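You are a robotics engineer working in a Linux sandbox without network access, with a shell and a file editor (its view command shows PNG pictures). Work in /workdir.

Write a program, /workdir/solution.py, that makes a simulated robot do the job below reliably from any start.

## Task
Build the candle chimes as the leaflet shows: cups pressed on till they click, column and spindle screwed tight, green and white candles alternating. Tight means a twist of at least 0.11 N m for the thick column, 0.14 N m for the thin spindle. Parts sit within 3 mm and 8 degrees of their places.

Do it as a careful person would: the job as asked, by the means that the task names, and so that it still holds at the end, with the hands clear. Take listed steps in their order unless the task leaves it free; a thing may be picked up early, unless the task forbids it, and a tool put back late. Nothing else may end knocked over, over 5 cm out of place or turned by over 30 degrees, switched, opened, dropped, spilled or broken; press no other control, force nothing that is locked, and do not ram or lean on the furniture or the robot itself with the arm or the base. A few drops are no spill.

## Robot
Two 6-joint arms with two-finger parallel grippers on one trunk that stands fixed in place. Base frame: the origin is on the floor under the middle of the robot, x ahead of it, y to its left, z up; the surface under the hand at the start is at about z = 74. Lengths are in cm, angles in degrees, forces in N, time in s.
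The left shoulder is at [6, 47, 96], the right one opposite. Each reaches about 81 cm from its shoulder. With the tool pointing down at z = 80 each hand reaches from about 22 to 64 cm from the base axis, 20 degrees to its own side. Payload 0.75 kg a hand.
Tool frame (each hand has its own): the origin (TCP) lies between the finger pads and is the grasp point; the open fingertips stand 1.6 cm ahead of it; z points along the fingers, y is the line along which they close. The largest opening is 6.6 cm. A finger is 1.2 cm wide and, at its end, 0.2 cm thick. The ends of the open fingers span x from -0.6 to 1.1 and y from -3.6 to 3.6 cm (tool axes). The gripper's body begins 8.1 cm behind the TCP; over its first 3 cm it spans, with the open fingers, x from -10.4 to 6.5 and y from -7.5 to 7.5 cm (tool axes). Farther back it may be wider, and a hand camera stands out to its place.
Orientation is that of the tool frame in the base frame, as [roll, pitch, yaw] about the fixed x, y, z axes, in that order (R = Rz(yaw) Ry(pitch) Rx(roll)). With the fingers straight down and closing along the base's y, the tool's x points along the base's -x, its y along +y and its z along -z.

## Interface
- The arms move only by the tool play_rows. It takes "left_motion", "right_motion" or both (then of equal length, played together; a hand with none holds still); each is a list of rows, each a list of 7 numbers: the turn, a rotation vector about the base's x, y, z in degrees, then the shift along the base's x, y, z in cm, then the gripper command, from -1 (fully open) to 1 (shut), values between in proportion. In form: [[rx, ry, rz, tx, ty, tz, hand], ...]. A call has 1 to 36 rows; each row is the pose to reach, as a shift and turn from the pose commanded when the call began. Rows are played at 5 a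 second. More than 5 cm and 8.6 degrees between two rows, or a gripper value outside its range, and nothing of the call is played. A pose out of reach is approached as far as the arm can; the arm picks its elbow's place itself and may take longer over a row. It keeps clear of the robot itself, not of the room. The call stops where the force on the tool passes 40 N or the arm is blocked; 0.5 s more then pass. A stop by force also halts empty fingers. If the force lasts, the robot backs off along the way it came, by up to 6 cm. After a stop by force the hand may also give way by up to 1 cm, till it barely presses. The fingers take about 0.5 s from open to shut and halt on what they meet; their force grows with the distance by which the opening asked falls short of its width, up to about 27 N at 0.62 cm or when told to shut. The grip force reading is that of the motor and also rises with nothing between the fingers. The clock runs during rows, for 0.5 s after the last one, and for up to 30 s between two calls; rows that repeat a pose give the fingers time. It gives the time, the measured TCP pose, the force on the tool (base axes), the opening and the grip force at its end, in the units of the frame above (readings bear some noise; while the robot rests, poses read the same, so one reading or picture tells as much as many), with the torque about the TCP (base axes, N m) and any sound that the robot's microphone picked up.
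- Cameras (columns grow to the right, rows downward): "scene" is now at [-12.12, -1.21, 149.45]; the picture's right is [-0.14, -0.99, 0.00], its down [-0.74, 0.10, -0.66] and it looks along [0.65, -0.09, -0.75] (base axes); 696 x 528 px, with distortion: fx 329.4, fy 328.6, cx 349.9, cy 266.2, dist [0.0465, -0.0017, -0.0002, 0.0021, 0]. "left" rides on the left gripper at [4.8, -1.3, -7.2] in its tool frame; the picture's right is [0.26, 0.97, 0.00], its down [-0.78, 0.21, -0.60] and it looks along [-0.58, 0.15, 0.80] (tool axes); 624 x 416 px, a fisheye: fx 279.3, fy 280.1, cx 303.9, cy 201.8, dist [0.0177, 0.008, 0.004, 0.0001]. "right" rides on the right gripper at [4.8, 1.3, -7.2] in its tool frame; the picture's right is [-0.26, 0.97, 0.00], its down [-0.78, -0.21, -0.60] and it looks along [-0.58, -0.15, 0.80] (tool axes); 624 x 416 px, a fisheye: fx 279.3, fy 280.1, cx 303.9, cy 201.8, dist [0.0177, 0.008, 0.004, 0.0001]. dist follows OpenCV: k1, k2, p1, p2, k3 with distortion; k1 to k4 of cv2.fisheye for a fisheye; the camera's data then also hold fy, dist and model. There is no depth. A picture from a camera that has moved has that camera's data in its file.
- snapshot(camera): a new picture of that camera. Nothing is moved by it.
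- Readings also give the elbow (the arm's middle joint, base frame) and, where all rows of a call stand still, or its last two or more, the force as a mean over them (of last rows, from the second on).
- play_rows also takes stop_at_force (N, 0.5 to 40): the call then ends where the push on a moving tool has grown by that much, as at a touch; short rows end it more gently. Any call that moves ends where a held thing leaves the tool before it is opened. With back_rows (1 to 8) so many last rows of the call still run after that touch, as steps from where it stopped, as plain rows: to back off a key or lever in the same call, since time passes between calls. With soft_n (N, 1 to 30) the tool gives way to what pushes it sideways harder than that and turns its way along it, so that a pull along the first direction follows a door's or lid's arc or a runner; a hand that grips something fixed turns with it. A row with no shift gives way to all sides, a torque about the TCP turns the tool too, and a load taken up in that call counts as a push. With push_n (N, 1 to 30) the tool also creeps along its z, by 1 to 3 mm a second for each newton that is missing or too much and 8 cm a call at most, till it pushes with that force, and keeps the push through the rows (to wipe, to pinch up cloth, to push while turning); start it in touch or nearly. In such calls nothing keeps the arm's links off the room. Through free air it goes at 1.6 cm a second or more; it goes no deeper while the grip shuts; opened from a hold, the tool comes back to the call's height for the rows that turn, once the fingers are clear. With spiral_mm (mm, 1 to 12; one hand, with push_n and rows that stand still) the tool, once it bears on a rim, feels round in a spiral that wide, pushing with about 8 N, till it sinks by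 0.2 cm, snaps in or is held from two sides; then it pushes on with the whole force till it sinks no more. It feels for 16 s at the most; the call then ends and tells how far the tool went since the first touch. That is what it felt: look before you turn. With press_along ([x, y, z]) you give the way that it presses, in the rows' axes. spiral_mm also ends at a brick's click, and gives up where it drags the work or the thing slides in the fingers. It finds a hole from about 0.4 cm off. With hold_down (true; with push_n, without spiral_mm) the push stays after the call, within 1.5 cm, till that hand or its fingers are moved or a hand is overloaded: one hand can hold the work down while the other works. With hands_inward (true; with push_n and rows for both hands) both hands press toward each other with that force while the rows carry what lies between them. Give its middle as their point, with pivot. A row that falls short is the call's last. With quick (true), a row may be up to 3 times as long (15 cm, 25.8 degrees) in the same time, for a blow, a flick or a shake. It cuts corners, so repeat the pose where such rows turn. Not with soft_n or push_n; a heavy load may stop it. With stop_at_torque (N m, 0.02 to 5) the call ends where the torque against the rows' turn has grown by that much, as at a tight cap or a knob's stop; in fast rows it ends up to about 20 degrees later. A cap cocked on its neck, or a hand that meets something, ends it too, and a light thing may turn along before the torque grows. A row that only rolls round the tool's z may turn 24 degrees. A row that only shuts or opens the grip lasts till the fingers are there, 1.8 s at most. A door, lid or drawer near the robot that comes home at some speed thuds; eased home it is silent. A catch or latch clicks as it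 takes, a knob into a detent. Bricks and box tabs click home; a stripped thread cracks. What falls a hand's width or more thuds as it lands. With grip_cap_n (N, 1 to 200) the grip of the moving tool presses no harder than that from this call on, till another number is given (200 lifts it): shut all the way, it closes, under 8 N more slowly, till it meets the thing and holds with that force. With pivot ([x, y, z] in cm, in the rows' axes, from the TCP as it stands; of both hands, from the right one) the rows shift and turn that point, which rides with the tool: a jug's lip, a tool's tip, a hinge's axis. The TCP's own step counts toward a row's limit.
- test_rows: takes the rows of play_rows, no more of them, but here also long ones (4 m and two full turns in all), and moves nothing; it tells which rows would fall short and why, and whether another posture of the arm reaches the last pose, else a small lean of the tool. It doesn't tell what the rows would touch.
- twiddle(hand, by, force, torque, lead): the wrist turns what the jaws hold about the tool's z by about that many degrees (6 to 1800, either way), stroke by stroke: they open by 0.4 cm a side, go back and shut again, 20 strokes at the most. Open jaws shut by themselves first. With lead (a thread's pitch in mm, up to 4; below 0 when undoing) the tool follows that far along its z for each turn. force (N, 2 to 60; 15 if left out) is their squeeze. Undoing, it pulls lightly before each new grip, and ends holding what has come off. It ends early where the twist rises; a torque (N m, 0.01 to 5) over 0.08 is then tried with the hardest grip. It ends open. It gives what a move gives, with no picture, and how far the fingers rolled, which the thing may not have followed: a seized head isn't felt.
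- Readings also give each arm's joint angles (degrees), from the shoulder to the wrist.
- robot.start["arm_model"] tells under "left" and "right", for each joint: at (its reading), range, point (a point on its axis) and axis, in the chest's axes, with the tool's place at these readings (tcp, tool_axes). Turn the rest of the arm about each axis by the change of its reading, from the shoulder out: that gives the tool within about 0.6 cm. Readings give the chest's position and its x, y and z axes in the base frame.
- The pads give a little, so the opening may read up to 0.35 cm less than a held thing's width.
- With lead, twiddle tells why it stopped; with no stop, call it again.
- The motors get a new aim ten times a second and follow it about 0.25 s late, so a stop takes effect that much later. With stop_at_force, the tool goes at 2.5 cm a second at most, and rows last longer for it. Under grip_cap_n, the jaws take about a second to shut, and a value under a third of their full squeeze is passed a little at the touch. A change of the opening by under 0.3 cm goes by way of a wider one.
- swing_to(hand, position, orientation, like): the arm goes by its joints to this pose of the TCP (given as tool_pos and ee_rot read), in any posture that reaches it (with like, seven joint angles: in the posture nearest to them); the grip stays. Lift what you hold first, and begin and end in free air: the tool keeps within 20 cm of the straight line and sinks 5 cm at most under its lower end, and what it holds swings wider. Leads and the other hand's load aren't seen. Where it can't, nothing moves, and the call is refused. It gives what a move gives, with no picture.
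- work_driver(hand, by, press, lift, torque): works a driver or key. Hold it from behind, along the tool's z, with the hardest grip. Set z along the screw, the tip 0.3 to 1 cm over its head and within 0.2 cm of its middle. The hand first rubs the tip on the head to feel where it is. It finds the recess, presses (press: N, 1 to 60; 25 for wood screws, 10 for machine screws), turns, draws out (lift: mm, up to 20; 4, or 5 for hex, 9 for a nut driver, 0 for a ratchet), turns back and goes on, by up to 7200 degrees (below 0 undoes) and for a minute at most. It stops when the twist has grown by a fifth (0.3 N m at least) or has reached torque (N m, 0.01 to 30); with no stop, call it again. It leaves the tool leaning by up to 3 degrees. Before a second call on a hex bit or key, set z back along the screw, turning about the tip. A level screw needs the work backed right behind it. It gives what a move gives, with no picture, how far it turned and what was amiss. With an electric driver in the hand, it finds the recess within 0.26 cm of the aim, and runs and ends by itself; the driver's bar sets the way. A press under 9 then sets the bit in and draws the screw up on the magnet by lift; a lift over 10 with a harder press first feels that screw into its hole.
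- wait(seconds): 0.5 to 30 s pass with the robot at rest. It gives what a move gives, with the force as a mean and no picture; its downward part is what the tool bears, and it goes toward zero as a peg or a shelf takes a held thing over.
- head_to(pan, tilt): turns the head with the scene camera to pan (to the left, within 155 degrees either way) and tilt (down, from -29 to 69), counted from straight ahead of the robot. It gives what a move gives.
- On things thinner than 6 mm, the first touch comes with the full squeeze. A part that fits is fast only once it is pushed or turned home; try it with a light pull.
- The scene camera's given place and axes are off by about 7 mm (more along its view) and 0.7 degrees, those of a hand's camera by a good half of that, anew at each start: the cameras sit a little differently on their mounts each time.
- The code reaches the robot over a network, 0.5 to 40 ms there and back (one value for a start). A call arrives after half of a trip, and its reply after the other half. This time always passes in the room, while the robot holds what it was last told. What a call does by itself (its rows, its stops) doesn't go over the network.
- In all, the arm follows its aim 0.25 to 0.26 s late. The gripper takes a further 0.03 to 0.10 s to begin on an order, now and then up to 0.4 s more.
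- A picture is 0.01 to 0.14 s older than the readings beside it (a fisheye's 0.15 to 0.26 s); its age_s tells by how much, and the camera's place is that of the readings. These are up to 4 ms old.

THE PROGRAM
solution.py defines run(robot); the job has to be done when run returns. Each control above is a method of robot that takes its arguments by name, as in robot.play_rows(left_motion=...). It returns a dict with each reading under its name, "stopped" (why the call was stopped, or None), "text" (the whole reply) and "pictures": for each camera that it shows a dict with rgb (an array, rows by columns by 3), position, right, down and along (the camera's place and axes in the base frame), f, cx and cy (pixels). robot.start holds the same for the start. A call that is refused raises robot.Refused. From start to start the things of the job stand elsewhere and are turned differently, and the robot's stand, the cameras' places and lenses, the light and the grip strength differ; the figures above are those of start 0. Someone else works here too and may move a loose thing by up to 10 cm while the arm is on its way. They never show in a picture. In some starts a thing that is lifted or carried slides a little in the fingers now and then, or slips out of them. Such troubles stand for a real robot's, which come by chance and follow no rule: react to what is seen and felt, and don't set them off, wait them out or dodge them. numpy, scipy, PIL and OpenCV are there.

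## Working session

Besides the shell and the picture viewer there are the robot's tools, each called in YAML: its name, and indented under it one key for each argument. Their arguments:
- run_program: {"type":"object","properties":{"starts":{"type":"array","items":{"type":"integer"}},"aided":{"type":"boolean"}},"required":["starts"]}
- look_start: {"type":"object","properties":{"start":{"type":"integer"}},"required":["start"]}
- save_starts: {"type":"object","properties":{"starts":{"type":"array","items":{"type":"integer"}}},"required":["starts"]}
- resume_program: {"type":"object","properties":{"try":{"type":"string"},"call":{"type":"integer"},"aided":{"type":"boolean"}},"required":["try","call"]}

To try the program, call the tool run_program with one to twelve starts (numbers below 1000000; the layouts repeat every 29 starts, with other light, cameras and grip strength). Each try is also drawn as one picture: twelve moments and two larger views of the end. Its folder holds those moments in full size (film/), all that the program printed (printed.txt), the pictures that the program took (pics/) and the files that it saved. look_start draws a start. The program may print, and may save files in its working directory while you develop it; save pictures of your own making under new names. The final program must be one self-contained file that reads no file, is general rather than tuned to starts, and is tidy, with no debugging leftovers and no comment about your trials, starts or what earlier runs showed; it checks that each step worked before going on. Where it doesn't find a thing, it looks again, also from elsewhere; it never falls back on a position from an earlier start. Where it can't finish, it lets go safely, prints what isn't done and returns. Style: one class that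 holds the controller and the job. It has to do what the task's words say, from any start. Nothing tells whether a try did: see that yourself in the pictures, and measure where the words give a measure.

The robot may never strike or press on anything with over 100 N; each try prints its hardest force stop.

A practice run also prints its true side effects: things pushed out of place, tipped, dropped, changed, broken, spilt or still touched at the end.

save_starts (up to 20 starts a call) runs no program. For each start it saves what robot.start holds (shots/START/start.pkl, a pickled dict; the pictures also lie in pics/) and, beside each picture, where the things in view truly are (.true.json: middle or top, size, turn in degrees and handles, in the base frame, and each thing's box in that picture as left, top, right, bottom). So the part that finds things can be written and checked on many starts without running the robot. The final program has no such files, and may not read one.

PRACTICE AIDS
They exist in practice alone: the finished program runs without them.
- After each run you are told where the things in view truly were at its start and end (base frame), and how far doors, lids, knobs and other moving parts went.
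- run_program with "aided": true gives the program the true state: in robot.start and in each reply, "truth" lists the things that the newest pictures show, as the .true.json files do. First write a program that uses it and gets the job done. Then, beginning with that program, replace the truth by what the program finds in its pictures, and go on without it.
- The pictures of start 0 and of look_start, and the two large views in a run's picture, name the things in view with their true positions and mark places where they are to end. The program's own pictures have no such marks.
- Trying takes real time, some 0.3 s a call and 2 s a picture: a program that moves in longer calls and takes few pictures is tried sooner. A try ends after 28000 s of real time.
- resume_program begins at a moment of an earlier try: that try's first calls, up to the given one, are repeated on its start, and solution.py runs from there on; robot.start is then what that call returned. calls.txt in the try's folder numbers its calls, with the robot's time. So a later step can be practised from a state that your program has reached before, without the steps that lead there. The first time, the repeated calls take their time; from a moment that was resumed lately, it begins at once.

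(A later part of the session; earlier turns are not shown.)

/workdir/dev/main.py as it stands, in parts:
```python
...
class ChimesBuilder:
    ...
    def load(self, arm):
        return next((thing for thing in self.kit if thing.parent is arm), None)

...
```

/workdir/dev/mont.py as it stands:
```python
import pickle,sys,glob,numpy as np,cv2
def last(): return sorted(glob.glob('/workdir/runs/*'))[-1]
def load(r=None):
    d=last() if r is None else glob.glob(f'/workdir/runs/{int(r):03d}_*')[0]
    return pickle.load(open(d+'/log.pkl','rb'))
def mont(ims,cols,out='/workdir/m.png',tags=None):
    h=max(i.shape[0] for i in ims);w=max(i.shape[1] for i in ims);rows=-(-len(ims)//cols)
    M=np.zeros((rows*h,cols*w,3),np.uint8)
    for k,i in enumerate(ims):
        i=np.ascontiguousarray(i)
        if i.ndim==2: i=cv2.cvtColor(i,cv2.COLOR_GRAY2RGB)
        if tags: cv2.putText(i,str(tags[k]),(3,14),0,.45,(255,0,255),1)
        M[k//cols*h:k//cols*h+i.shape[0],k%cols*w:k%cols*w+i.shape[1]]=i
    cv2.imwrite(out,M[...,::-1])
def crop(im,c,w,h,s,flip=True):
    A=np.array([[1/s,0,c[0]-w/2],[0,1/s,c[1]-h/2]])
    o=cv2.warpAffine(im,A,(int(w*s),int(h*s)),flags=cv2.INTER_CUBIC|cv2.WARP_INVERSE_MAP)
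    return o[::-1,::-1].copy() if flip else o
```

```bash
cd /workdir; sed -n 350,378p src/a_head.py; cat dev/sym.py dev/cl.py dev/sh.py dev/build.sh; ls runs; du -sh runs; df -h /workdir | tail -1; nproc; free -g
```

```text
        local, eye = np.float32(carry(back, points)), np.float32(carry(back, view.pose[:3, 3]))
        sight = eye - local
        nearest = np.clip(((solid.middle - local) * sight).sum(1) / (sight ** 2).sum(1), 0, 1)
        miss = np.linalg.norm(local + nearest[:, None] * sight - solid.middle, axis=1)
        near = np.flatnonzero(~result & (miss < solid.radius))
        if len(near):
            normals, depths = solid.slices[..., :3], solid.slices[..., 3]
            here = (local[near] @ normals.reshape(-1, 3).T).reshape(len(near), -1, 18) - depths
            there = normals @ eye - depths
            crossing = here / (here - there + np.float32(1e-9))
            enter = np.where(here > 0, np.where(there > 0, 9, crossing), 0).max(2)
            leave = np.where((there > 0) & (here <= 0), crossing, 1).min(2)
            result[near] = (enter < leave).any(1)
    return result


def outline(view, solid, place, others=()):
    """The edges of a shape that show in a view, or None if too few do."""
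    sight = carry(inverse(place), view.pose[:3, 3]) - solid.points
    front_a, front_b = (solid.face_a * sight).sum(1) > 0, (solid.face_b * sight).sum(1) > 0
    index = np.flatnonzero((front_a != front_b) | (solid.crease & front_a))
    index = index[~hidden(view, carry(place, solid.points[index]), [(solid, place)])]
    total = len(index)
    index = index[in_frame(view, carry(place, solid.points[index]))]
    index = index[~hidden(view, carry(place, solid.points[index]), others)]
    if len(index) < 8:
        return None
    points, rim = solid.points[index], (front_a != front_b)[index]
    pixels = project(view, carry(place, points))
"""symbolic run of the planner over the layouts"""
from sc import *
from harness import KIND
import time,os
cv2.setNumThreads(1)
class Sym(ChimesBuilder):
    def survey(s): return True
    def find_all(s): pass
    def pick(s,arm,t,g):
        e=s.effort(arm,s.where(t)@g.pose,g.width+1.6,5,s.obstacles(t)); s.attach(t,arm,s.where(arm)@inverse(g.pose),np.zeros(6)); s.reading[arm.name+'_opening']=g.width
        s.o.append(f"{t.kind[:3]}{arm.name[0].upper()}{g.tilt}"+('p' if g.penalty>3 else '')+(f"[{e:.0f}]" if e>1.5 else ''))
    def lower(s,arm,t,seat):
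        g=SimpleNamespace(pose=inverse(t.local),width=s.reading[arm.name+'_opening']); e,turn=s.best_turn(arm,t,g,seat,s.obstacles(t),{})
        s.attach(t,seat.parent,s.where(seat.parent)@seat.local@spin(EZ,turn*(t.period>0)),np.zeros(6)); t.seat=seat if seat.parent else None
        s.o[-1]+=('' if seat.parent else '>T')+(f"({e:.0f})" if e>1.5 else ''); return True
    def screw(s,*a): pass
    def leave(s,*a): return True
    def slide(s,arm,g,way): s.foot.local=pose(way)@s.foot.local; s.foot.relays+=1; s.o.append(f"FOOT{arm.name[0].upper()}{g.tilt}>{s.foot.local[:2,3].round()}")
def setup(k):
    f=f'/workdir/dev/cache/{k}.pkl'
    s,v,T=start(k); s.__class__=Sym; s.o=[]
    if not os.path.exists(f):
        s.table=table_top(table_maps(v,1)['bare']); s.sight(v); pickle.dump((s.table,{t.kind:s.where(t) for t in s.things if t.kind in('rest','spindle','foot') and t.match>.7}),open(f,'wb'))
    s.table,D=pickle.load(open(f,'rb')); d=np.r_[T[0]['centre'][:2]-D.pop('foot')[:2,3],0]; s.table=s.table+d[:2]*(s.table[0,0]>25)
    for t in s.kit: t.found=False; t.parent=None
    def put(kind,P,mat=None):
        t=next(t for t in s.kit if t.kind==kind and not t.found and (kind!='candle' or t.material==mat)); t.found=t.sure=True; t.local=P; return t
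    for t in T: put(KIND[t['name']],pose([*t['centre'][:2],t['foot_top_z'][0]+(t['tilt']>5)*.7],EZ*t['yaw']),t['name'][:5])
    for kind,P in D.items():
        if any(t.kind==kind and not t.found for t in s.kit): put(kind,pose(d)@P)
    if not next(t for t in s.kit if t.kind=='spindle').found: put('spindle',pose((60,-40,74))); s.o.append('nospindle')
    for kk,n in (('candle','rack'),('striker','block')):
        m=[t for t in s.things if t.kind==kk]; p=m[0].local.copy(); p[:3,3]=np.r_[np.mean([t.local for t in m],0)[:2,3],74]; h=put(n,p)
        for t in m: s.attach(t,h,t.local,np.zeros(6))
    s.surveyed=True; return s
if __name__=='__main__':
  os.makedirs('/workdir/dev/cache',exist_ok=True)
  for k in map(int,sys.argv[1:]):
    s=setup(k); t0=time.time()
    try: s.build()
    except LookupError as e: s.o.append('FAIL '+str(e))
    print(k,'%.0fs'%(time.time()-t0),s.table.ravel().round()[[0,1,3]],' '.join(s.o),flush=True)
"""cl.py run a b [names]"""
import pickle,numpy as np,sys,glob
np.set_printoptions(precision=2,suppress=True,linewidth=200)
a=sys.argv[1]; d=glob.glob(f'/workdir/runs/{a}*' if '_' not in a else f'/workdir/runs/{a}')[0]
C=pickle.load(open(d+'/calls.pkl','rb')); h='right'
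for n,k,kw,r in C:
    if k=='play_rows': h='left' if 'left_motion' in kw else 'right'
    if int(sys.argv[2])<=n<=int(sys.argv[3]) and k!='snapshot':
        print(n,k[:4],'%.1f'%r['time'],*( (len(kw[h+'_motion']),np.array(kw[h+'_motion'][-1])[2:]) if k=='play_rows' else ()),np.array(r[h+'_tool_pos']),r[h+'_force'],r[h+'_ft_torque'][2],r[h+'_opening'],*[(t['centre'],t['yaw'],t['tilt']) for t in r.get('truth',[]) if any(x in t['name'] for x in sys.argv[4:])],r.get('heard') or '')
"""sh.py run [n ...] : montage of overlays"""
import sys,glob,cv2; sys.path.insert(0,'/workdir/dev')
from mont import *
a=sys.argv[1]; d=glob.glob(f'/workdir/runs/{a}*' if '_' not in a else f'/workdir/runs/{a}')[0]
ns=[x for x in sys.argv[2:] if x[0]!='-']; z='-z' in sys.argv
fs=[f'{d}/ov/{int(n):04d}.jpg' for n in ns] or sorted(glob.glob(d+'/ov/*.jpg'))[-6:]
ims=[cv2.imread(f)[...,::-1] for f in fs]
if z: ims=[i[120:620,330:970] for i in ims]
elif len(ims)>1: ims=[cv2.resize(i,None,fx=.5,fy=.5,interpolation=cv2.INTER_AREA) for i in ims]
mont(ims,min(len(ims),2 if len(ims)<=4 else 3),tags=[f[-8:-4] for f in fs])
cd /workdir; cat src/*.py > dev/main.py
003_start0
004_start0
005_start0
006_start1
006_start6
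007_start1
007_start6
008_start19
008_start5
009_start18
010_start18
011_start18
012_start18
013_start18
014_start18
015_start18
016_start18
017_start18
018_start18
019_start18
020_start18
021_start18
022_start18
023_start18
024_start18
025_start18
026_start18
027_start18
028_start18
029_start2
029_start7
030_start2
031_start2
552M	runs
/dev/vda        252G  2.2G   80G   3% /
2
               total        used        free      shared  buff/cache   available
Mem:               3           0           3           0           0           3
Swap:              0           0           0
```

```bash
cd /workdir; sed -n 305,335p src/a_head.py; ls runs/031_start2 runs/031_start2/film; grep -E '##|>>' runs/031_start2/log.txt | sed -n '55,110p' | cut -c1-220
```

```text
    "finger": shape(prism(FINGER, step=0.15)),
    "thumb": shape(prism(FINGER[:, [0, 1, 2, 4, 3]] * [1, 1, 1, -1, -1], step=0.15)),
}


def project(view, points):
    """Pixels of points given in the base frame."""
    x, y, z = carry(inverse(view.pose), points).T
    k = view.dist
    if view.fisheye:
        across = np.maximum(np.hypot(x, y), 1e-9)
        angle = np.arctan2(across, z)
        scale = angle * np.polyval([k[3], k[2], k[1], k[0], 1], angle ** 2) / across
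        x, y = x * scale, y * scale
    else:
        x, y = x / z, y / z
        square = x * x + y * y
        scale = np.polyval([k[4], k[1], k[0], 1], square) + 2 * (k[2] * y + k[3] * x)
        x, y = x * scale + k[3] * square, y * scale + k[2] * square
    return np.stack([x, y], -1) * view.focal + view.centre


def on_level(view, pixels, height):
    """Where the lines of sight through these pixels meet a level plane."""
    undistort = cv2.fisheye.undistortPoints if view.fisheye else cv2.undistortPoints
    flat = ((np.asarray(pixels, float) - view.centre) / view.focal).reshape(-1, 1, 2)
    flat = undistort(np.ascontiguousarray(flat), np.eye(3), view.dist).reshape(-1, 2)
    rays = np.c_[flat, np.ones(len(flat))] @ view.pose[:3, :3].T
    length = (height - view.pose[2, 3]) / np.minimum(rays[:, 2], -1e-3)
    return view.pose[:3, 3] + rays * length[:, None]

runs/031_start2:
calls.pkl
calls.txt
ck_114.pkl
ck_141.pkl
ck_157.pkl
ck_177.pkl
ck_210.pkl
ck_228.pkl
ck_29.pkl
ck_301.pkl
ck_327.pkl
ck_426.pkl
ck_51.pkl
ck_72.pkl
ck_89.pkl
film
film.png
log.txt
ov
pics
printed.txt
solution.py

runs/031_start2/film:
00_0s.png
01_46s.png
02_77s.png
03_125s.png
04_185s.png
05_234s.png
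06_329s.png
07_414s.png
08_567s.png
09_782s.png
10_848s.png
11_960s.png
221 ## lower column 1 on [ 27. -14.] t=429
224 ## lowered True [-0.11  0.13 -0.03] F [-8.4, 19.4, 7.0] [ 65.54  57.21  54.94  23.31  49.49 -56.02] t=438
228 ## left False [-0.12  0.12  0.  ] column 1 est [ 26.88 -13.88  77.8 ] yaw 0.0 lean 0.0 | true [26.4, -13.9, 77.8] -75.0 0 t=442
228 ## take right column 1 tilt 0 w 2.05 [  59.07   26.44  109.97   -2.38   44.77 -115.92] t=442
239 ## taken 2.05 [ 0.19 -0.31  0.39 -0.06  0.    0.02] t=469
241 ## picked 2.05 [ 0.35  0.07  0.39 -0.02 -0.01  0.01] t=470
241 ## lower column 1 on foot 1 t=470
255 ## lowered True [0.11 0.03 0.61] F [-1.5, -3.3, 10.5] [  61.34   43.89   71.5    -2.64   65.63 -154.34] t=488
257 ## roll {'stop_at_torque': 0.09} True q6 162 [0.04, 0.07, 0.03] 2.05 t=494
266 ## roll {'stop_at_torque': 0.09} True q6 162 [0.07, 0.04, 0.02] 2.05 t=507
278 ## roll {'stop_at_torque': 0.09} True q6 162 [-0.28, -0.05, 0.07] 2.08 t=523
286   >> ['stopped in row 6 (right hand): the torque grew by the amount asked; the commanded pose is now the measured one']
286 ## roll {'stop_at_torque': 0.09} False q6 -56 [-0.21, 0.28, -0.28] 2.11 t=534
297   >> ['stopped in row 3 (right hand): the torque grew by the amount asked; the commanded pose is now the measured one']
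297 ## roll {'stop_at_torque': 0.16999999999999998} False q6 -153 [0.3, -0.12, -0.05] 2.08 t=546
301 ## left True [ 0.03  0.   -0.03] column 1 est [31.88 -2.68 79.17] yaw 16.2 lean 0.3 | true [31.3, -2.5, 79.2] -14.0 0 t=549
301 ## take right bar 1 tilt 10 w 1.77 [ 33.73  25.11 117.37  -1.    41.18  58.19] t=549
311 ## taken 1.76 [-0.15 -0.04 -0.    0.03  0.09 -0.02] t=571
313 ## picked 1.76 [ 0.95 -0.39 -0.24  0.03 -0.01 -0.02] t=573
313 ## lower bar 1 on column 1 t=573
323 ## lowered True [0.08 0.01 0.07] F [1.3, 0.2, 8.3] [ 57.7   36.66  79.87   7.64  58.9  -48.38] t=590
327 ## left True [ 0.04  0.02 -0.01] bar 1 est [31.88 -2.59 82.44] yaw -73.8 lean 0.5 | true [31.3, -2.5, 82.5] 107.0 0 t=594
327 ## take right spindle 1 tilt 0 w 2.05 [  53.64   19.12  131.61   -2.07   30.57 -121.55] t=594
338 ## taken 2.08 [ 0.15  0.05 -0.49  0.04 -0.05  0.02] t=610
340 ## picked 2.08 [ 0.17 -0.1  -0.49  0.06 -0.   -0.02] t=612
340 ## lower spindle 1 on column 1 t=612
349 ## lowered True [ 0.03 -0.    0.65] F [0.4, -0.2, 14.5] [  61.17   38.06   73.19   -2.98   69.18 -154.14] t=625
351 ## roll {'stop_at_torque': 0.09} True q6 162 [0.27, 0.06, -0.01] 1.98 t=631
363 ## roll {'stop_at_torque': 0.09} True q6 162 [-0.11, 0.12, 0.09] 1.95 t=647
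374 ## roll {'stop_at_torque': 0.09} True q6 163 [0.12, -0.21, 0.08] 1.95 t=663
383 ## roll {'stop_at_torque': 0.09} True q6 162 [-0.06, 0.1, 0.08] 1.98 t=676
392 ## roll {'stop_at_torque': 0.09} True q6 162 [0.25, -0.03, 0.06] 1.95 t=688
403 ## roll {'stop_at_torque': 0.09} True q6 162 [-0.16, 0.24, 0.02] 1.98 t=703
412   >> ['stopped in row 7 (right hand): the torque grew by the amount asked; the commanded pose is now the measured one']
412 ## roll {'stop_at_torque': 0.09} False q6 147 [-0.22, 0.28, -0.15] 1.95 t=717
422   >> ['stopped in row 3 (right hand): the torque grew by the amount asked; the commanded pose is now the measured one']
422 ## roll {'stop_at_torque': 0.2} False q6 -128 [0.24, -0.16, 0.04] 2.08 t=728
426 ## left True [-0.    0.    0.01] spindle 1 est [32.21 -4.4  86.45] yaw 6.3 lean 0.3 t=732
426 ## take right bell 2 tilt 0 w 3.25 [  33.7    53.11   63.36   -2.57   64.77 -156.16] t=732
437 ## taken 3.2 [ 0.29 -0.1   0.02 -0.06 -0.07 -0.08] t=748
439 ## picked 3.2 [ 0.26  0.17  0.02 -0.02 -0.01 -0.12] t=750
439 ## lower bell 2 on bar 1 t=750
443 ## lose bar 1 est [32.15 -4.35 82.37] yaw -81.5 lean 1.1 | true [31.7, -4.3, 82.5] 70.0 0 t=768
444 ## lower bell 2 on bar 1 t=770
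456 ## lose bar 1 est [33.4  -6.24 82.37] yaw -75.3 lean 1.1 | true [31.7, -4.3, 82.5] 70.0 0 t=785
457 ## lower bell 2 on bar 1 t=787
457 ## lowered False [-1.56 -0.38  5.14] F [0.2, -1.1, -7.4] [ 62.32  39.94  62.05  -2.59  79.38 152.39] t=787
457 ## lower bell 2 on [ 47. -10.] t=787
460 ## lowered True [0.22 0.06 0.06] F [-13.6, -11.9, 4.0] [ 43.13  55.15  59.44  -2.85  66.32 153.56] t=795
464 ## left False [0.41 0.09 0.  ] bell 2 est [47.41 -9.91 75.35] yaw 0.0 lean 0.0 | true [46.9, -9.7, 75.3] -28.0 0 t=799
467 ## sight 1s bar:0.64[36.  5.] t=810
472 ## lose bar 1 est [36.29  5.11 75.18] yaw -100.0 lean 118.0 | true [31.7, -4.3, 82.5] 70.0 0 t=834
474 ## sight 0s  t=848
477 ## sight 1s bar:0.82[42. -6.] t=859
482 ## lose bar 1 est [42.27 -5.55 75.16] yaw 72.0 lean 118.0 | true [31.7, -4.3, 82.5] 70.0 0 t=880
486 ## sight 0s  t=902
```

```bash
cd /workdir; python3 dev/cl.py 031 316 426 bar spindle foot| cut -c1-230 | awk 'NR<=38 || NR>70'
```

```text
316 play 581.9 4 [-0.15  0.26 -0.1  -1.53  1.  ] [31.48 -2.87 85.2 ] [1.1, 3.3, 3.6] 0.06 1.76 ([31.3, -2.5, 75.1], 107.0, 0) ([31.4, -2.9, 84.4], 107.0, 2) 
317 play 583.1 3 [ 0.45 -0.08  0.69  0.78  1.  ] [31.41 -2.64 85.27] [-7.3, -11.5, 0.4] 0.03 1.76 ([31.3, -2.5, 75.1], 107.0, 0) ([31.3, -2.6, 84.5], 107.0, 2) 
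319 play 584.8 3 [-0.41 -0.02 -0.31 -0.87  1.  ] [31.44 -2.64 85.02] [-0.4, -3.8, 3.1] 0.03 1.76 ([31.3, -2.5, 75.1], 107.0, 0) ([31.3, -2.6, 84.2], 107.0, 2) 
320 play 585.9 3 [ 0.13  0.03 -0.06  0.08  1.  ] [31.45 -2.6  84.99] [2.5, 1.7, 3.3] 0.07 1.76 ([31.3, -2.5, 75.1], 107.0, 0) ([31.3, -2.6, 84.2], 107.0, 2) 
321 play 587.0 3 [ 0.16 -0.06  0.12  0.33  1.  ] [31.37 -2.62 84.97] [-1.9, -2.2, 1.0] 0.0 1.76 ([31.3, -2.5, 75.1], 107.0, 0) ([31.3, -2.6, 84.2], 107.0, 2) 
322 play 589.6 10 [ 0.11 -0.18 -0.16 -2.48  1.  ] [31.43 -2.52 83.33] [1.3, 0.2, 8.3] 0.04 1.76 ([31.3, -2.5, 75.1], 107.0, 0) ([31.3, -2.5, 82.5], 107.0, 2) 
324 play 591.0 1 [-0.39  0.47  0.22  1.6   1.  ] [31.43 -2.52 83.31] [-0.8, -0.6, -2.0] -0.11 1.76 ([31.3, -2.5, 75.1], 107.0, 0) ([31.3, -2.5, 82.5], 107.0, 2) 
325 play 592.1 2 [ 0.    0.    0.   -0.02 -0.02] [31.5  -2.57 83.31] [6.9, 10.7, -0.4] 0.03 3.36 ([31.3, -2.5, 75.1], 107.0, 0) ([31.3, -2.5, 82.5], 107.0, 0) 
326 play 593.6 5 [-0.35  0.31 -0.03  4.85 -0.02] [31.73 -2.72 86.94] [-0.9, -0.9, -6.9] -0.03 3.36 ([31.3, -2.5, 75.1], 107.0, 0) ([31.3, -2.5, 82.5], 107.0, 0) 
328 play 599.1 17 [ 74.03  -7.59 -21.21  -1.99  -0.11] [ 24.39 -23.61  87.08] [6.6, 10.5, -2.8] -0.07 3.65 ([31.3, -2.5, 75.1], 107.0, 0) ([31.3, -2.5, 82.5], 107.0, 0) 
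330 play 600.8 4 [-0.06 -0.55 -0.05 -2.5  -0.11] [ 24.09 -23.56  85.5 ] [0.8, 1.6, 5.2] 0.09 3.65 ([31.3, -2.5, 75.1], 107.0, 0) ([31.3, -2.5, 82.5], 107.0, 0) 
331 play 603.0 8 [ 0.75 -0.19  0.13 -8.24 -0.11] [ 23.84 -23.23  77.1 ] [2.7, 2.7, 5.7] -0.07 3.65 ([31.3, -2.5, 75.1], 107.0, 0) ([31.3, -2.5, 82.5], 107.0, 0) 
333 play 604.8 5 [-0.35  0.14 -0.14 -0.83 -0.11] [ 23.93 -23.43  76.24] [0.8, 3.2, 4.9] -0.06 3.65 ([31.3, -2.5, 75.1], 107.0, 0) ([31.3, -2.5, 82.5], 107.0, 0) 
334 play 605.9 3 [ 0.4   0.18  0.59  0.84 -0.11] [ 23.92 -23.45  76.21] [3.1, 3.2, -8.4] 0.02 3.65 ([31.3, -2.5, 75.1], 107.0, 0) ([31.3, -2.5, 82.5], 107.0, 0) 
335 play 607.0 3 [ 0.08  0.04  0.1   0.19 -0.11] [ 23.73 -23.47  76.26] [1.5, 0.7, -8.0] 0.08 3.65 ([31.3, -2.5, 75.1], 107.0, 0) ([31.3, -2.5, 82.5], 107.0, 0) 
336 play 608.2 3 [-0.34  0.1  -0.28 -0.52 -0.11] [ 23.97 -23.45  76.29] [0.9, 3.1, -1.0] -0.01 3.65 ([31.3, -2.5, 75.1], 107.0, 0) ([31.3, -2.5, 82.5], 107.0, 0) 
337 play 609.3 3 [-0.26 -0.4  -0.13 -0.4  -0.11] [ 23.83 -23.33  76.28] [-2.2, -3.7, 3.1] -0.05 3.65 ([31.3, -2.5, 75.1], 107.0, 0) ([31.3, -2.5, 82.5], 107.0, 0) 
338 play 610.2 2 [-0.31  0.29  0.17  0.53  1.  ] [ 23.8  -23.41  76.27] [1.3, 0.1, 0.6] -0.02 2.08 ([31.3, -2.5, 75.1], 107.0, 0) ([31.3, -2.5, 82.5], 107.0, 0) 
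339 play 612.0 6 [-0.15  0.31  0.12  3.09  1.  ] [ 23.86 -23.62  78.8 ] [-0.4, -1.7, -10.1] 0.06 2.08 ([31.3, -2.5, 75.1], 107.0, 0) ([31.3, -2.5, 82.5], 107.0, 0) 
341 play 617.5 22 [40.    6.95 20.14  7.58  1.  ] [31.33 -3.08 87.19] [-4.5, -9.6, 0.1] 0.08 2.08 ([31.3, -2.5, 75.1], 107.0, 0) ([31.3, -2.5, 82.5], 107.0, 0) 
343 play 619.2 4 [ 0.29  0.08 -0.04 -1.58  1.  ] [31.35 -2.92 85.59] [-0.3, 0.0, 3.6] -0.03 2.08 ([31.3, -2.5, 75.1], 107.0, 0) ([31.3, -2.5, 82.5], 107.0, 0) 
344 play 620.4 3 [-0.26  0.46  0.43  2.7   1.  ] [31.52 -2.95 85.78] [3.4, 6.8, -6.1] 0.02 2.08 ([31.3, -2.5, 75.1], 107.0, 0) ([31.3, -2.5, 82.5], 107.0, 0) 
345 play 621.5 3 [ 0.02 -0.3  -0.06 -0.41  1.  ] [31.53 -2.93 85.82] [6.7, 9.0, -4.4] 0.05 2.08 ([31.3, -2.5, 75.1], 107.0, 0) ([31.3, -2.5, 82.5], 107.0, 0) 
346 play 622.6 3 [ 0.31 -0.15  0.06 -0.14  1.  ] [31.42 -2.87 85.64] [9.1, 17.6, -3.0] -0.03 2.08 ([31.3, -2.5, 75.1], 107.0, 0) ([31.3, -2.5, 82.5], 107.0, 0) 
348 play 625.1 7 [-0.18 -0.03 -0.39 -3.45  1.  ] [31.44 -2.79 85.12] [0.4, -0.2, 14.5] -0.08 1.98 ([31.3, -2.5, 75.1], 107.0, 0) ([31.3, -2.5, 82.5], 112.0, 0) 
350 play 628.6 7 [-158.37    0.      0.     -0.      1.  ] [31.63 -2.54 85.07] [0.9, 1.8, 8.4] -0.01 1.98 ([31.3, -2.5, 75.1], 107.0, 0) ([31.3, -2.5, 82.5], 111.0, 0) 
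351 play 630.6 7 [-158.37    0.      0.      0.      1.  ] [31.57 -2.85 84.98] [3.3, 5.4, 14.8] -0.01 1.98 ([31.3, -2.5, 75.1], 107.0, 0) ([31.3, -2.5, 82.5], 111.0, 0) 
352 play 631.3 1 [0.4  0.43 0.2  1.82 1.  ] [31.56 -2.86 84.97] [0.4, 2.0, -0.6] 0.04 1.98 ([31.3, -2.5, 75.1], 107.0, 0) ([31.3, -2.5, 82.5], 111.0, 0) 
353 play 632.2 2 [-0.4  -0.01 -0.01 -0.01 -0.08] [31.58 -2.84 84.91] [4.5, 11.4, -0.8] -0.04 3.58 ([31.3, -2.5, 75.1], 107.0, 0) ([31.3, -2.5, 82.5], 111.0, 0) 
354 play 634.2 7 [162.65   0.     0.     0.    -0.08] [31.63 -2.98 84.88] [6.4, 11.4, -0.1] -0.02 3.58 ([31.3, -2.5, 75.1], 107.0, 0) ([31.3, -2.5, 82.5], 111.0, 0) 
355 play 636.1 7 [162.65   0.     0.     0.    -0.08] [31.65 -3.01 84.89] [-5.2, -8.3, -2.4] 0.03 3.58 ([31.3, -2.5, 75.1], 107.0, 0) ([31.3, -2.5, 82.5], 111.0, 0) 
357 play 637.8 3 [-0.22 -0.32  0.07 -0.84 -0.08] [31.49 -2.99 84.86] [-7.9, -15.0, -0.1] 0.04 3.58 ([31.3, -2.5, 75.1], 107.0, 0) ([31.3, -2.5, 82.5], 111.0, 0) 
358 play 638.9 3 [-0.61 -0.02  0.04  0.06 -0.08] [31.48 -2.92 84.97] [-7.9, -16.0, 0.2] 0.08 3.58 ([31.3, -2.5, 75.1], 107.0, 0) ([31.3, -2.5, 82.5], 111.0, 0) 
359 play 640.1 3 [ 0.52  0.14  0.09  0.45 -0.08] [31.43 -2.88 84.98] [-5.9, -11.8, -1.4] 0.03 3.58 ([31.3, -2.5, 75.1], 107.0, 0) ([31.3, -2.5, 82.5], 111.0, 0) 
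360 play 641.2 3 [ 0.23  0.24  0.17  0.57 -0.08] [31.63 -2.83 85.13] [-5.3, -9.5, -3.1] 0.0 3.58 ([31.3, -2.5, 75.1], 107.0, 0) ([31.3, -2.5, 82.5], 111.0, 0) 
361 play 642.1 2 [-0.48  0.03 -0.31 -0.03  1.  ] [31.52 -2.76 85.13] [4.3, 8.6, 1.8] -0.04 2.05 ([31.3, -2.5, 75.1], 107.0, 0) ([31.3, -2.5, 82.5], 111.0, 0) 
362 play 644.9 7 [-162.79    0.      0.     -0.      1.  ] [31.81 -2.89 85.1 ] [-0.7, -3.7, -0.5] 0.04 1.95 ([31.5, -2.8, 75.1], 105.0, 0) ([31.5, -2.8, 82.5], 107.0, 0) 
363 play 646.8 7 [-162.79    0.      0.      0.      1.  ] [31.79 -3.1  85.05] [-0.1, -1.8, -0.1] 0.09 1.95 ([31.5, -2.8, 75.1], 105.0, 0) ([31.5, -2.8, 82.5], 107.0, 0) 
400 play 697.3 3 [ 0.25 -0.58 -0.06 -1.71 -0.08] [31.61 -3.9  84.79] [0.1, -2.6, 1.5] 0.04 3.55 ([31.4, -3.6, 75.1], 102.0, 0) ([31.4, -3.6, 82.5], 104.0, 0) 
401 play 698.2 2 [-0.37  0.4   0.03  0.93  1.  ] [31.53 -3.93 84.77] [-5.7, -8.1, -1.5] 0.01 1.98 ([31.4, -3.6, 75.1], 102.0, 0) ([31.4, -3.6, 82.5], 104.0, 0) 
402 play 700.5 7 [-162.43    0.      0.     -0.      1.  ] [31.89 -3.91 84.74] [5.3, 4.5, 0.5] -0.01 1.98 ([31.5, -4.0, 75.1], 99.0, 0) ([31.5, -4.0, 82.5], 101.0, 0) 
403 play 702.8 7 [-162.43    0.      0.      0.      1.  ] [31.86 -4.37 84.71] [3.2, 1.0, 3.8] 0.02 1.98 ([31.6, -4.0, 75.1], 100.0, 0) ([31.6, -4.0, 82.5], 101.0, 0) 
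404 play 703.6 1 [ 0.14  0.25 -0.47 -0.09  1.  ] [31.86 -4.38 84.71] [1.5, 3.5, 1.2] -0.03 1.98 ([31.6, -4.0, 75.1], 100.0, 0) ([31.6, -4.0, 82.5], 101.0, 0) 
405 play 704.5 2 [-0.4  -0.   -0.01  0.   -0.08] [31.85 -4.49 84.74] [-4.8, -9.5, -4.6] 0.01 3.58 ([31.6, -4.0, 75.1], 100.0, 0) ([31.6, -4.0, 82.5], 101.0, 0) 
406 play 706.4 7 [162.79   0.     0.    -0.    -0.08] [31.95 -4.45 84.76] [4.8, 10.2, 0.6] -0.07 3.58 ([31.6, -4.0, 75.1], 100.0, 0) ([31.6, -4.0, 82.5], 101.0, 0) 
407 play 708.4 7 [162.79  -0.     0.     0.    -0.08] [31.94 -4.46 84.77] [-2.1, -1.8, -2.2] -0.01 3.58 ([31.6, -4.0, 75.1], 100.0, 0) ([31.6, -4.0, 82.5], 101.0, 0) 
409 play 710.1 3 [-0.34 -0.33  0.35  0.75 -0.08] [31.72 -4.19 84.57] [9.3, 17.1, -3.3] 0.0 3.58 ([31.6, -4.0, 75.1], 100.0, 0) ([31.6, -4.0, 82.5], 101.0, 0) 
410 play 711.0 2 [-0.1   0.19 -0.16 -0.9   1.  ] [31.79 -4.21 84.57] [-1.3, -0.9, -0.2] 0.03 2.05 ([31.6, -4.0, 75.1], 100.0, 0) ([31.6, -4.0, 82.5], 101.0, 0) 
411 play 713.7 7 [-162.6    0.     0.     0.     1. ] [32.01 -4.25 84.54] [-0.8, -3.6, -0.9] 0.02 1.95 ([31.7, -4.2, 75.1], 98.0, 0) ([31.7, -4.2, 82.5], 99.0, 0) 
412 play 716.8 7 [-162.6    0.     0.     0.     1. ] [31.98 -4.52 84.5 ] [4.3, 6.6, 4.1] -0.15 1.95 ([31.6, -4.2, 75.1], 98.0, 0) ([31.7, -4.2, 82.5], 83.0, 0) 
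413 play 717.5 1 [0. 0. 0. 0. 1.] [31.98 -4.52 84.5 ] [2.7, 5.4, 3.3] -0.13 1.95 ([31.6, -4.2, 75.1], 98.0, 0) ([31.7, -4.2, 82.5], 83.0, 0) 
414 play 718.4 2 [ 0.2   0.    0.   -0.   -0.08] [32.01 -4.49 84.49] [2.8, 4.8, 0.1] -0.06 3.55 ([31.6, -4.2, 75.1], 98.0, 0) ([31.7, -4.2, 82.5], 83.0, 0) 
415 swin 719.1 [32.02 -4.53 84.49] [-2.0, -2.6, -1.7] -0.04 3.55 ([31.6, -4.2, 75.1], 98.0, 0) ([31.7, -4.2, 82.5], 83.0, 0) 
416 play 721.1 7 [154.79   0.     0.     0.    -0.08] [32.11 -4.61 84.46] [3.4, 3.5, 0.7] -0.04 3.55 ([31.6, -4.2, 75.1], 98.0, 0) ([31.7, -4.2, 82.5], 83.0, 0) 
417 play 723.0 7 [154.79   0.     0.     0.    -0.08] [32.15 -4.63 84.48] [-2.7, -3.2, -2.1] 0.0 3.55 ([31.6, -4.2, 75.1], 98.0, 0) ([31.7, -4.2, 82.5], 83.0, 0) 
419 play 724.7 3 [-0.98 -0.46  0.05  0.85 -0.08] [31.81 -4.72 84.54] [9.1, 16.2, -2.7] 0.01 3.55 ([31.6, -4.2, 75.1], 98.0, 0) ([31.7, -4.2, 82.5], 83.0, 0) 
420 play 725.8 3 [ 0.42  0.07 -0.17 -1.65 -0.08] [31.76 -4.68 84.51] [-8.4, -13.5, 0.2] -0.02 3.55 ([31.6, -4.2, 75.1], 98.0, 0) ([31.7, -4.2, 82.5], 83.0, 0) 
421 play 726.7 2 [-0.2   0.15 -0.07  0.8   1.  ] [31.72 -4.65 84.51] [-2.7, -1.6, 0.6] -0.01 2.02 ([31.6, -4.2, 75.1], 98.0, 0) ([31.7, -4.2, 82.5], 83.0, 0) 
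422 play 727.9 7 [-162.58    0.      0.     -0.      1.  ] [31.54 -4.54 84.51] [-5.3, -7.1, 0.1] 0.04 2.08 ([31.7, -4.3, 75.1], 97.0, 0) ([31.7, -4.3, 82.5], 70.0, 0) 
423 play 728.6 1 [0. 0. 0. 0. 1.] [31.54 -4.55 84.51] [1.3, 4.4, 1.8] -0.04 2.02 ([31.7, -4.3, 75.1], 97.0, 0) ([31.7, -4.3, 82.5], 70.0, 0) 
424 play 729.6 2 [ 0.7  -0.   -0.01 -0.   -0.1 ] [31.59 -4.53 84.5 ] [3.2, 5.1, 1.1] -0.06 3.62 ([31.7, -4.3, 75.1], 97.0, 0) ([31.7, -4.3, 82.5], 70.0, 0) 
425 play 732.1 10 [-0.75  0.2  -0.31 10.84 -0.1 ] [31.88 -4.91 93.82] [-0.7, -0.7, -7.0] 0.03 3.62 ([31.7, -4.3, 75.1], 97.0, 0) ([31.7, -4.3, 82.5], 70.0, 0) 
```

```bash
cd /workdir; python3 dev/sh.py 031 347 349 408 418 426 443; ls pics | head -30; cat shots/2/pics/000_scene.true.json | head -c 2500
```

```text
{"time_s": 0.0, "things": [{"name": "chimes foot", "centre": [38.1, -11.7, 75.1], "size": [16.0, 16.0, 2.2], "yaw": 110.0, "tilt": 0, "foot_top_z": [74.0, 76.2], "box": [302, 216, 360, 264]}, {"name": "green chime candle", "centre": [43.5, 17.1, 77.6], "size": [1.2, 1.2, 6.2], "yaw": -98.0, "tilt": 0, "foot_top_z": [74.5, 80.7], "box": [212, 231, 223, 246]}, {"name": "white chime candle", "centre": [42.8, 12.2, 77.6], "size": [1.2, 1.2, 6.2], "yaw": -98.0, "tilt": 0, "foot_top_z": [74.5, 80.7], "box": [232, 230, 242, 244]}, {"name": "green chime candle", "centre": [42.1, 7.2, 77.6], "size": [1.2, 1.2, 6.2], "yaw": -98.0, "tilt": 0, "foot_top_z": [74.5, 80.7], "box": [252, 227, 261, 242]}, {"name": "white chime candle", "centre": [41.5, 2.3, 77.6], "size": [1.2, 1.2, 6.2], "yaw": -98.0, "tilt": 0, "foot_top_z": [74.5, 80.7], "box": [271, 225, 279, 239]}, {"name": "bell bar", "centre": [35.0, -27.6, 76.0], "size": [10.8, 1.8, 1.8], "yaw": -20.0, "tilt": 12, "foot_top_z": [74.0, 78.0], "box": [386, 217,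 394, 247]}, {"name": "bell", "centre": [51.6, -17.6, 75.3], "size": [3.4, 3.4, 2.7], "yaw": -87.0, "tilt": 0, "foot_top_z": [74.0, 76.7], "box": [333, 192, 344, 204]}, {"name": "bell", "centre": [51.6, -27.0, 75.3], "size": [3.4, 3.4, 2.7], "yaw": 103.0, "tilt": 0, "foot_top_z": [74.0, 76.7], "box": [363, 185, 375, 197]}, {"name": "fan wheel", "centre": [46.9, -53.2, 75.7], "size": [15.2, 11.3, 3.4], "yaw": 133.0, "tilt": 0, "foot_top_z": [74.0, 77.4], "box": [437, 167, 477, 202]}, {"name": "clover striker", "centre": [45.6, -27.9, 79.0], "size": [2.5, 1.2, 9.1], "yaw": -91.0, "tilt": 1, "foot_top_z": [74.5, 83.6], "box": [375, 182, 385, 200]}, {"name": "clover striker", "centre": [45.4, -33.9, 79.0], "size": [2.5, 1.2, 9.1], "yaw": -91.0, "tilt": 1, "foot_top_z": [74.5, 83.6], "box": [398, 178, 406, 196]}, {"name": "candle cup", "centre": [33.0, 14.3, 75.4], "size": [2.9, 2.9, 2.8], "yaw": -130.0, "tilt": 0, "foot_top_z": [74.0, 76.8], "box": [230, 269, 242, 281]}, {"name": "candle cup", "centre": [22.9, 5.3, 75.4], "size": [2.9, 2.9, 2.8], "yaw": -133.0, "tilt": 0, "foot_top_z": [74.0, 76.8], "box": [272, 295, 284, 307]}, {"name": "candle cup", "centre": [21.2, -4.8, 75.4], "size": [2.9, 2.9, 2.8], "yaw": -110.0, "tilt": 0, "foot_top_z": [74.0, 76.8], "box": [314, 291, 325, 297]}, {"name": "candle cup", "centre": [51.5, 7.9, 75.4], "size": [2.9, 2.9, 2.8], "yaw": -64.0, "tilt": 0, "foot_top_z": [74.0, 76.8], "box": [247, 209, 257, 221]}, {"name": "thick colu
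```

View /workdir/m.png

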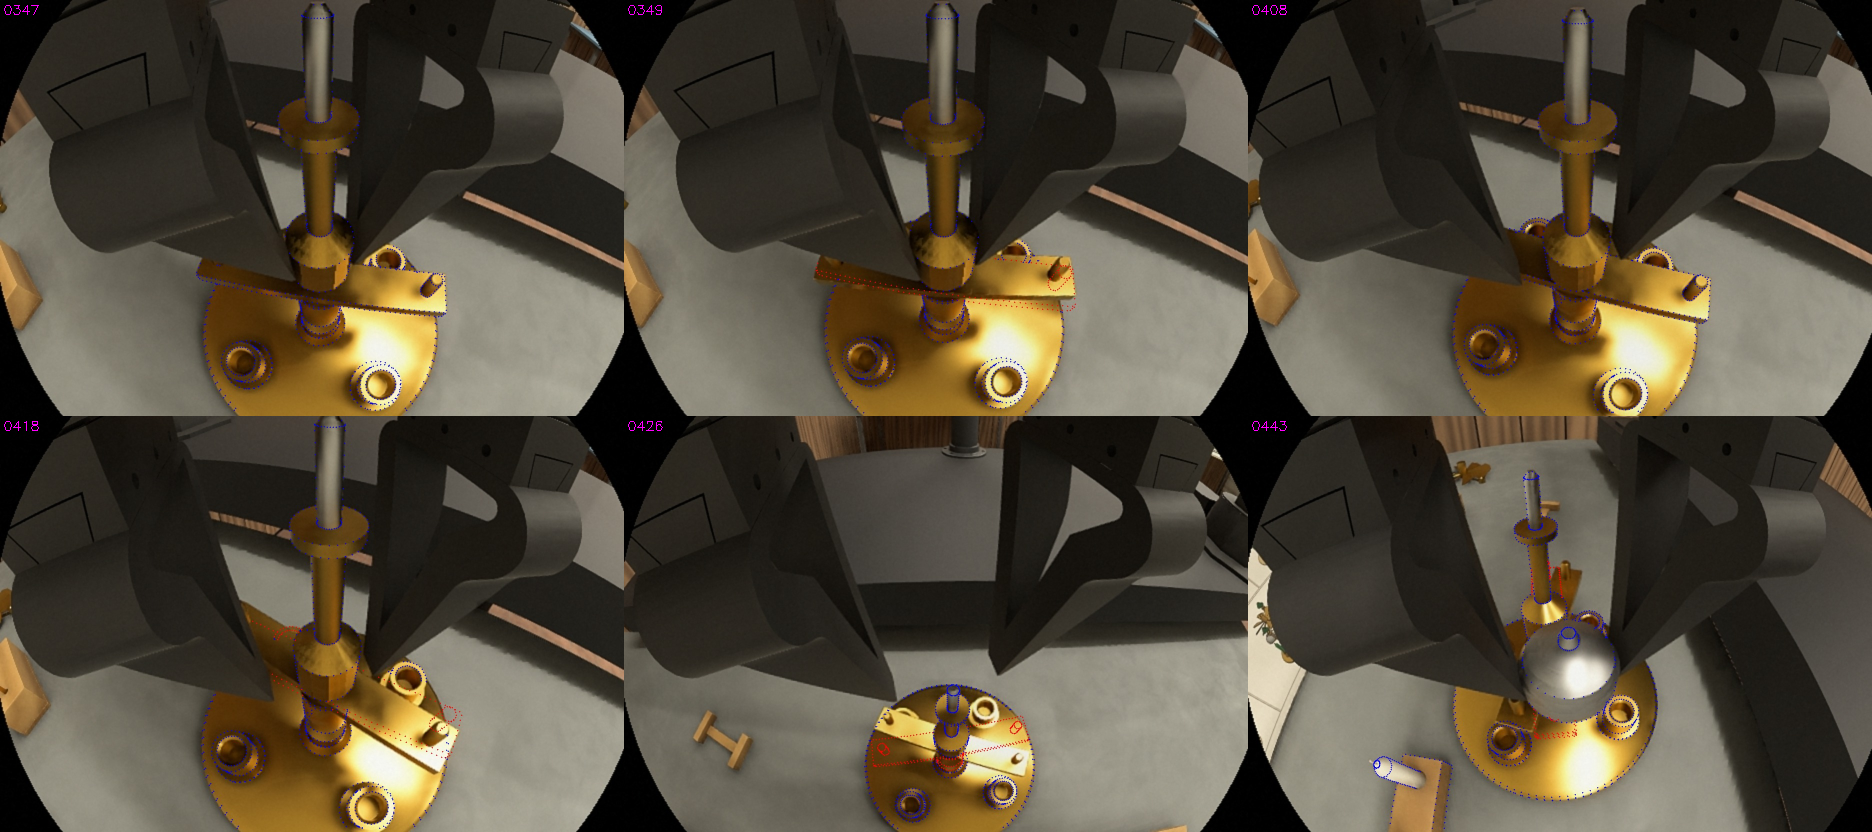

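View /workdir/start0/pics/000_scene.png

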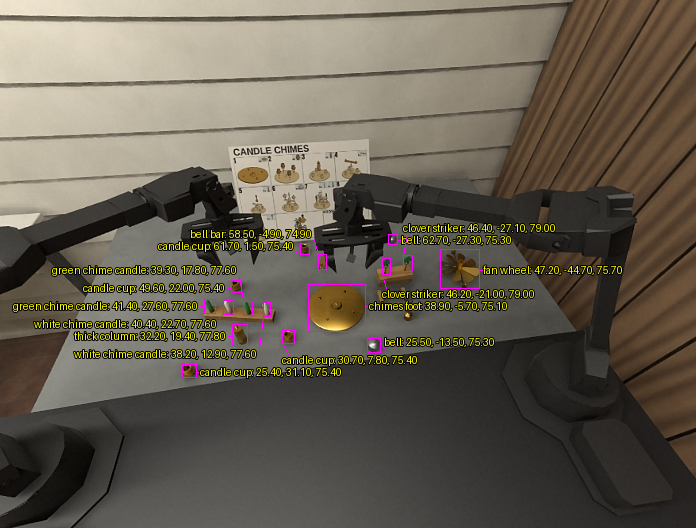

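```bash
cd /workdir; cat > dev/tb.py <<'E'
"""time budget"""
import pickle,numpy as np,sys,glob,collections
a=sys.argv[1]; d=glob.glob(f'/workdir/runs/{a}*' if '_' not in a else f'/workdir/runs/{a}')[0]
C=pickle.load(open(d+'/calls.pkl','rb')); t=0; B=collections.defaultdict(lambda:[0,0,0]); hi=int(sys.argv[2]) if len(sys.argv)>2 else 9999
for n,k,kw,r in C:
    if n>hi: break
    if k=='snapshot': B['snap'][0]+=1; continue
    dt=r['time']-t; t=r['time']; own=dt
    if k=='play_rows':
        m=np.array(kw.get('left_motion') or kw.get('right_motion')); own=len(m)*.2+.5
        k='roll' if abs(m[-1,3:6]).max()<.01 and abs(m[-1,2])>20 else 'rows<=2' if len(m)<=2 else 'rows<=5' if len(m)<=5 else 'rows<=12' if len(m)<=12 else 'long'
    B[k][0]+=1; B[k][1]+=own; B[k][2]+=dt-own
for k,v in B.items(): print(k,np.round(v))
E
python3 dev/tb.py 031 426; grep -E '##|>>' runs/031_start2/log.txt | sed -n '1,55p' | cut -c1-200; grep settle runs/031_start2/log.txt | awk '{print $3}' | sort | uniq -c
```

```text
swing_to [6. 7. 0.]
long [ 40. 253.  36.]
snap [93  0  0]
rows<=12 [35. 73. 12.]
rows<=2 [69. 57.  6.]
rows<=5 [139. 169.  23.]
roll [44. 83. 12.]
5 ## sight 6s foot:0.97[ 38. -12.] cup:0.85[23.  6.] cup:0.94[33. 15.] cup:0.95[51.  8.] column:0.94[58. 24.] bar:0.86[ 35. -28.] spindle:0.90[ 23. -23.] bell:0.85[ 51. -27.] bell:0.94[ 51. -18.] cand
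7 ## sight 0s cup:0.91[21. -4.] t=28
29 ## take right cup 1 tilt 10 w 2.0 [  66.65   38.35   90.85    8.42   56.73 -114.94] t=92
41 ## taken 1.92 [-0.   -0.21  0.11 -0.08  0.01  0.02] t=114
43 ## picked 1.92 [ 0.02 -0.22  0.11 -0.1   0.   -0.02] t=116
43 ## lower cup 1 on [ 27. -42.] t=116
47 ## lowered True [0.05 0.01 0.13] F [-1.6, 0.7, 27.3] [  11.07   12.14  142.65    4.54   35.37 -155.48] t=129
51 ## left False [-0.02  0.04  0.  ] cup 1 est [ 26.98 -41.96  75.4 ] yaw 0.0 lean 0.0 | true [26.8, -41.9, 75.4] -126.0 0 t=132
51 ## take left cup 2 tilt 0 w 2.0 [  68.07   36.28   94.31   -2.6    51.99 -114.49] t=132
62 ## taken 2.05 [ 0.22 -0.23 -0.35 -0.08 -0.06 -0.03] t=158
64 ## picked 2.05 [ 0.2  -0.56 -0.35 -0.04 -0.01 -0.04] t=160
64 ## lower cup 2 on [27. 20.] t=160
68 ## lowered True [ 0.07 -0.01  0.08] F [-0.9, -2.9, 15.7] [ 51.84  22.53 121.47  -1.75  38.81  48.51] t=172
72 ## left False [ 0.01 -0.02  0.  ] cup 2 est [27.01 19.98 75.4 ] yaw 0.0 lean 0.0 | true [26.3, 20.1, 75.4] 48.0 0 t=175
72 ## take right foot 1 tilt 0 w 0.53 [  48.69   40.35   86.28   -2.48   54.57 -115.4 ] t=175
84 ## taken 0.51 [ 0.12 -0.05 -0.09 -0.05 -0.04  0.  ] t=203
89 ## take left cup 3 tilt 0 w 2.0 [ 50.91  33.31 100.21  -2.69  48.99 -71.57] t=212
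100 ## taken 1.98 [ 0.52  0.16  0.13  0.09 -0.15  0.15] t=238
102 ## picked 1.98 [-0.24 -0.15  0.13  0.07  0.    0.1 ] t=239
102 ## lower cup 3 on foot 1 t=239
109   >> ['heard: snap']
110 ## lowered True [ 0.04 -0.02  0.  ] F [-0.7, 1.4, 15.0] [57.32 47.46 70.13 -1.7  64.41 29.56] t=252
111   >> ['heard: pop']
114 ## left True [0.03 0.03 0.03] cup 3 est [34.16  2.91 76.23] yaw 19.7 lean 0.2 | true [33.6, 3.0, 76.2] -44.0 0 t=256
114 ## take left cup 2 tilt 0 w 2.0 [ 53.23  22.18 122.17  -2.68  38.19 -99.15] t=256
122 ## taken 1.92 [-0.31 -0.05  0.2  -0.07  0.09 -0.1 ] t=270
124 ## picked 1.92 [-0.36 -0.14  0.2  -0.03  0.02 -0.08] t=272
124 ## lower cup 2 on foot 1 t=272
136   >> ['heard: snap']
137 ## lowered True [-0.07 -0.01 -0.02] F [-5.7, 10.3, 17.2] [65.54 45.04 75.29 -2.3  61.86 67.69] t=293
141 ## left True [-0.03 -0.   -0.03] cup 2 est [27.17  0.37 76.17] yaw 19.4 lean 0.9 | true [26.6, 0.5, 76.2] -154.0 0 t=297
141 ## take left cup 4 tilt 20 w 2.0 [ 38.47  52.66  63.6    7.84  48.17 -30.15] t=297
150 ## taken 2.05 [-0.19  0.18  0.05  0.03  0.08 -0.01] t=312
151 ## lose cup 4 est [52.01  7.6  77.81] yaw -0.3 lean 0.2 | true [51.5, 7.9, 75.4] -72.0 0 t=314
152   >> ['stopped in row 1 (left hand): the held thing left the tool; the commanded pose is now the measured one']
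155 ## sight 1s cup:0.97[52.  7.] t=318
157 ## take left cup 4 tilt 20 w 2.0 [ 38.63  52.58  63.81   7.57  47.9  -29.82] t=321
164 ## taken 1.98 [-0.11  0.19 -0.28  0.04  0.09  0.03] t=333
166 ## picked 1.92 [-0.28  0.32 -0.28  0.06  0.01 -0.01] t=335
166 ## lower cup 4 on foot 1 t=335
172   >> ['heard: snap']
173 ## lowered True [ 0.02  0.   -0.01] F [-13.1, 28.9, 16.0] [ 65.72  46.77  73.99   1.41  41.63 -10.95] t=346
177 ## left True [ 0.   -0.01  0.02] cup 4 est [29.6  -6.58 76.22] yaw 19.1 lean 0.1 | true [29.1, -6.5, 76.2] -92.0 0 t=350
177 ## take right cup 1 tilt 0 w 2.0 [  15.46    8.41  149.18   -2.93   23.73 -129.15] t=350
190 ## taken 2.02 [-0.49 -0.24  0.34 -0.08  0.19  0.02] t=376
192 ## picked 2.02 [ 0.56 -0.73  0.33 -0.1   0.   -0.08] t=378
192 ## lower cup 1 on foot 1 t=378
205   >> ['heard: snap']
206 ## lowered True [ 0.03  0.04 -0.01] F [-0.5, 0.3, 17.2] [55.16 48.1  69.02 -1.67 63.78 55.12] t=401
207   >> ['heard: pop']
210 ## left True [0.03 0.01 0.11] cup 1 est [36.6  -4.13 76.31] yaw 18.8 lean 0.2 | true [36.1, -4.0, 76.3] 86.0 0 t=405
210 ## take left column 1 tilt 30 w 2.05 [ 23.68  41.24  87.1    5.91  24.57 -15.93] t=405
219 ## taken 2.11 [-0.17 -0.02  0.31  0.02  0.15  0.04] t=427
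221 ## picked 2.11 [-0.05  0.02  0.31 -0.01  0.02  0.04] t=429
221 ## lower column 1 on [ 27. -14.] t=429
      1 0
     20 1
     12 2
      9 3
      5 4
      6 5
```

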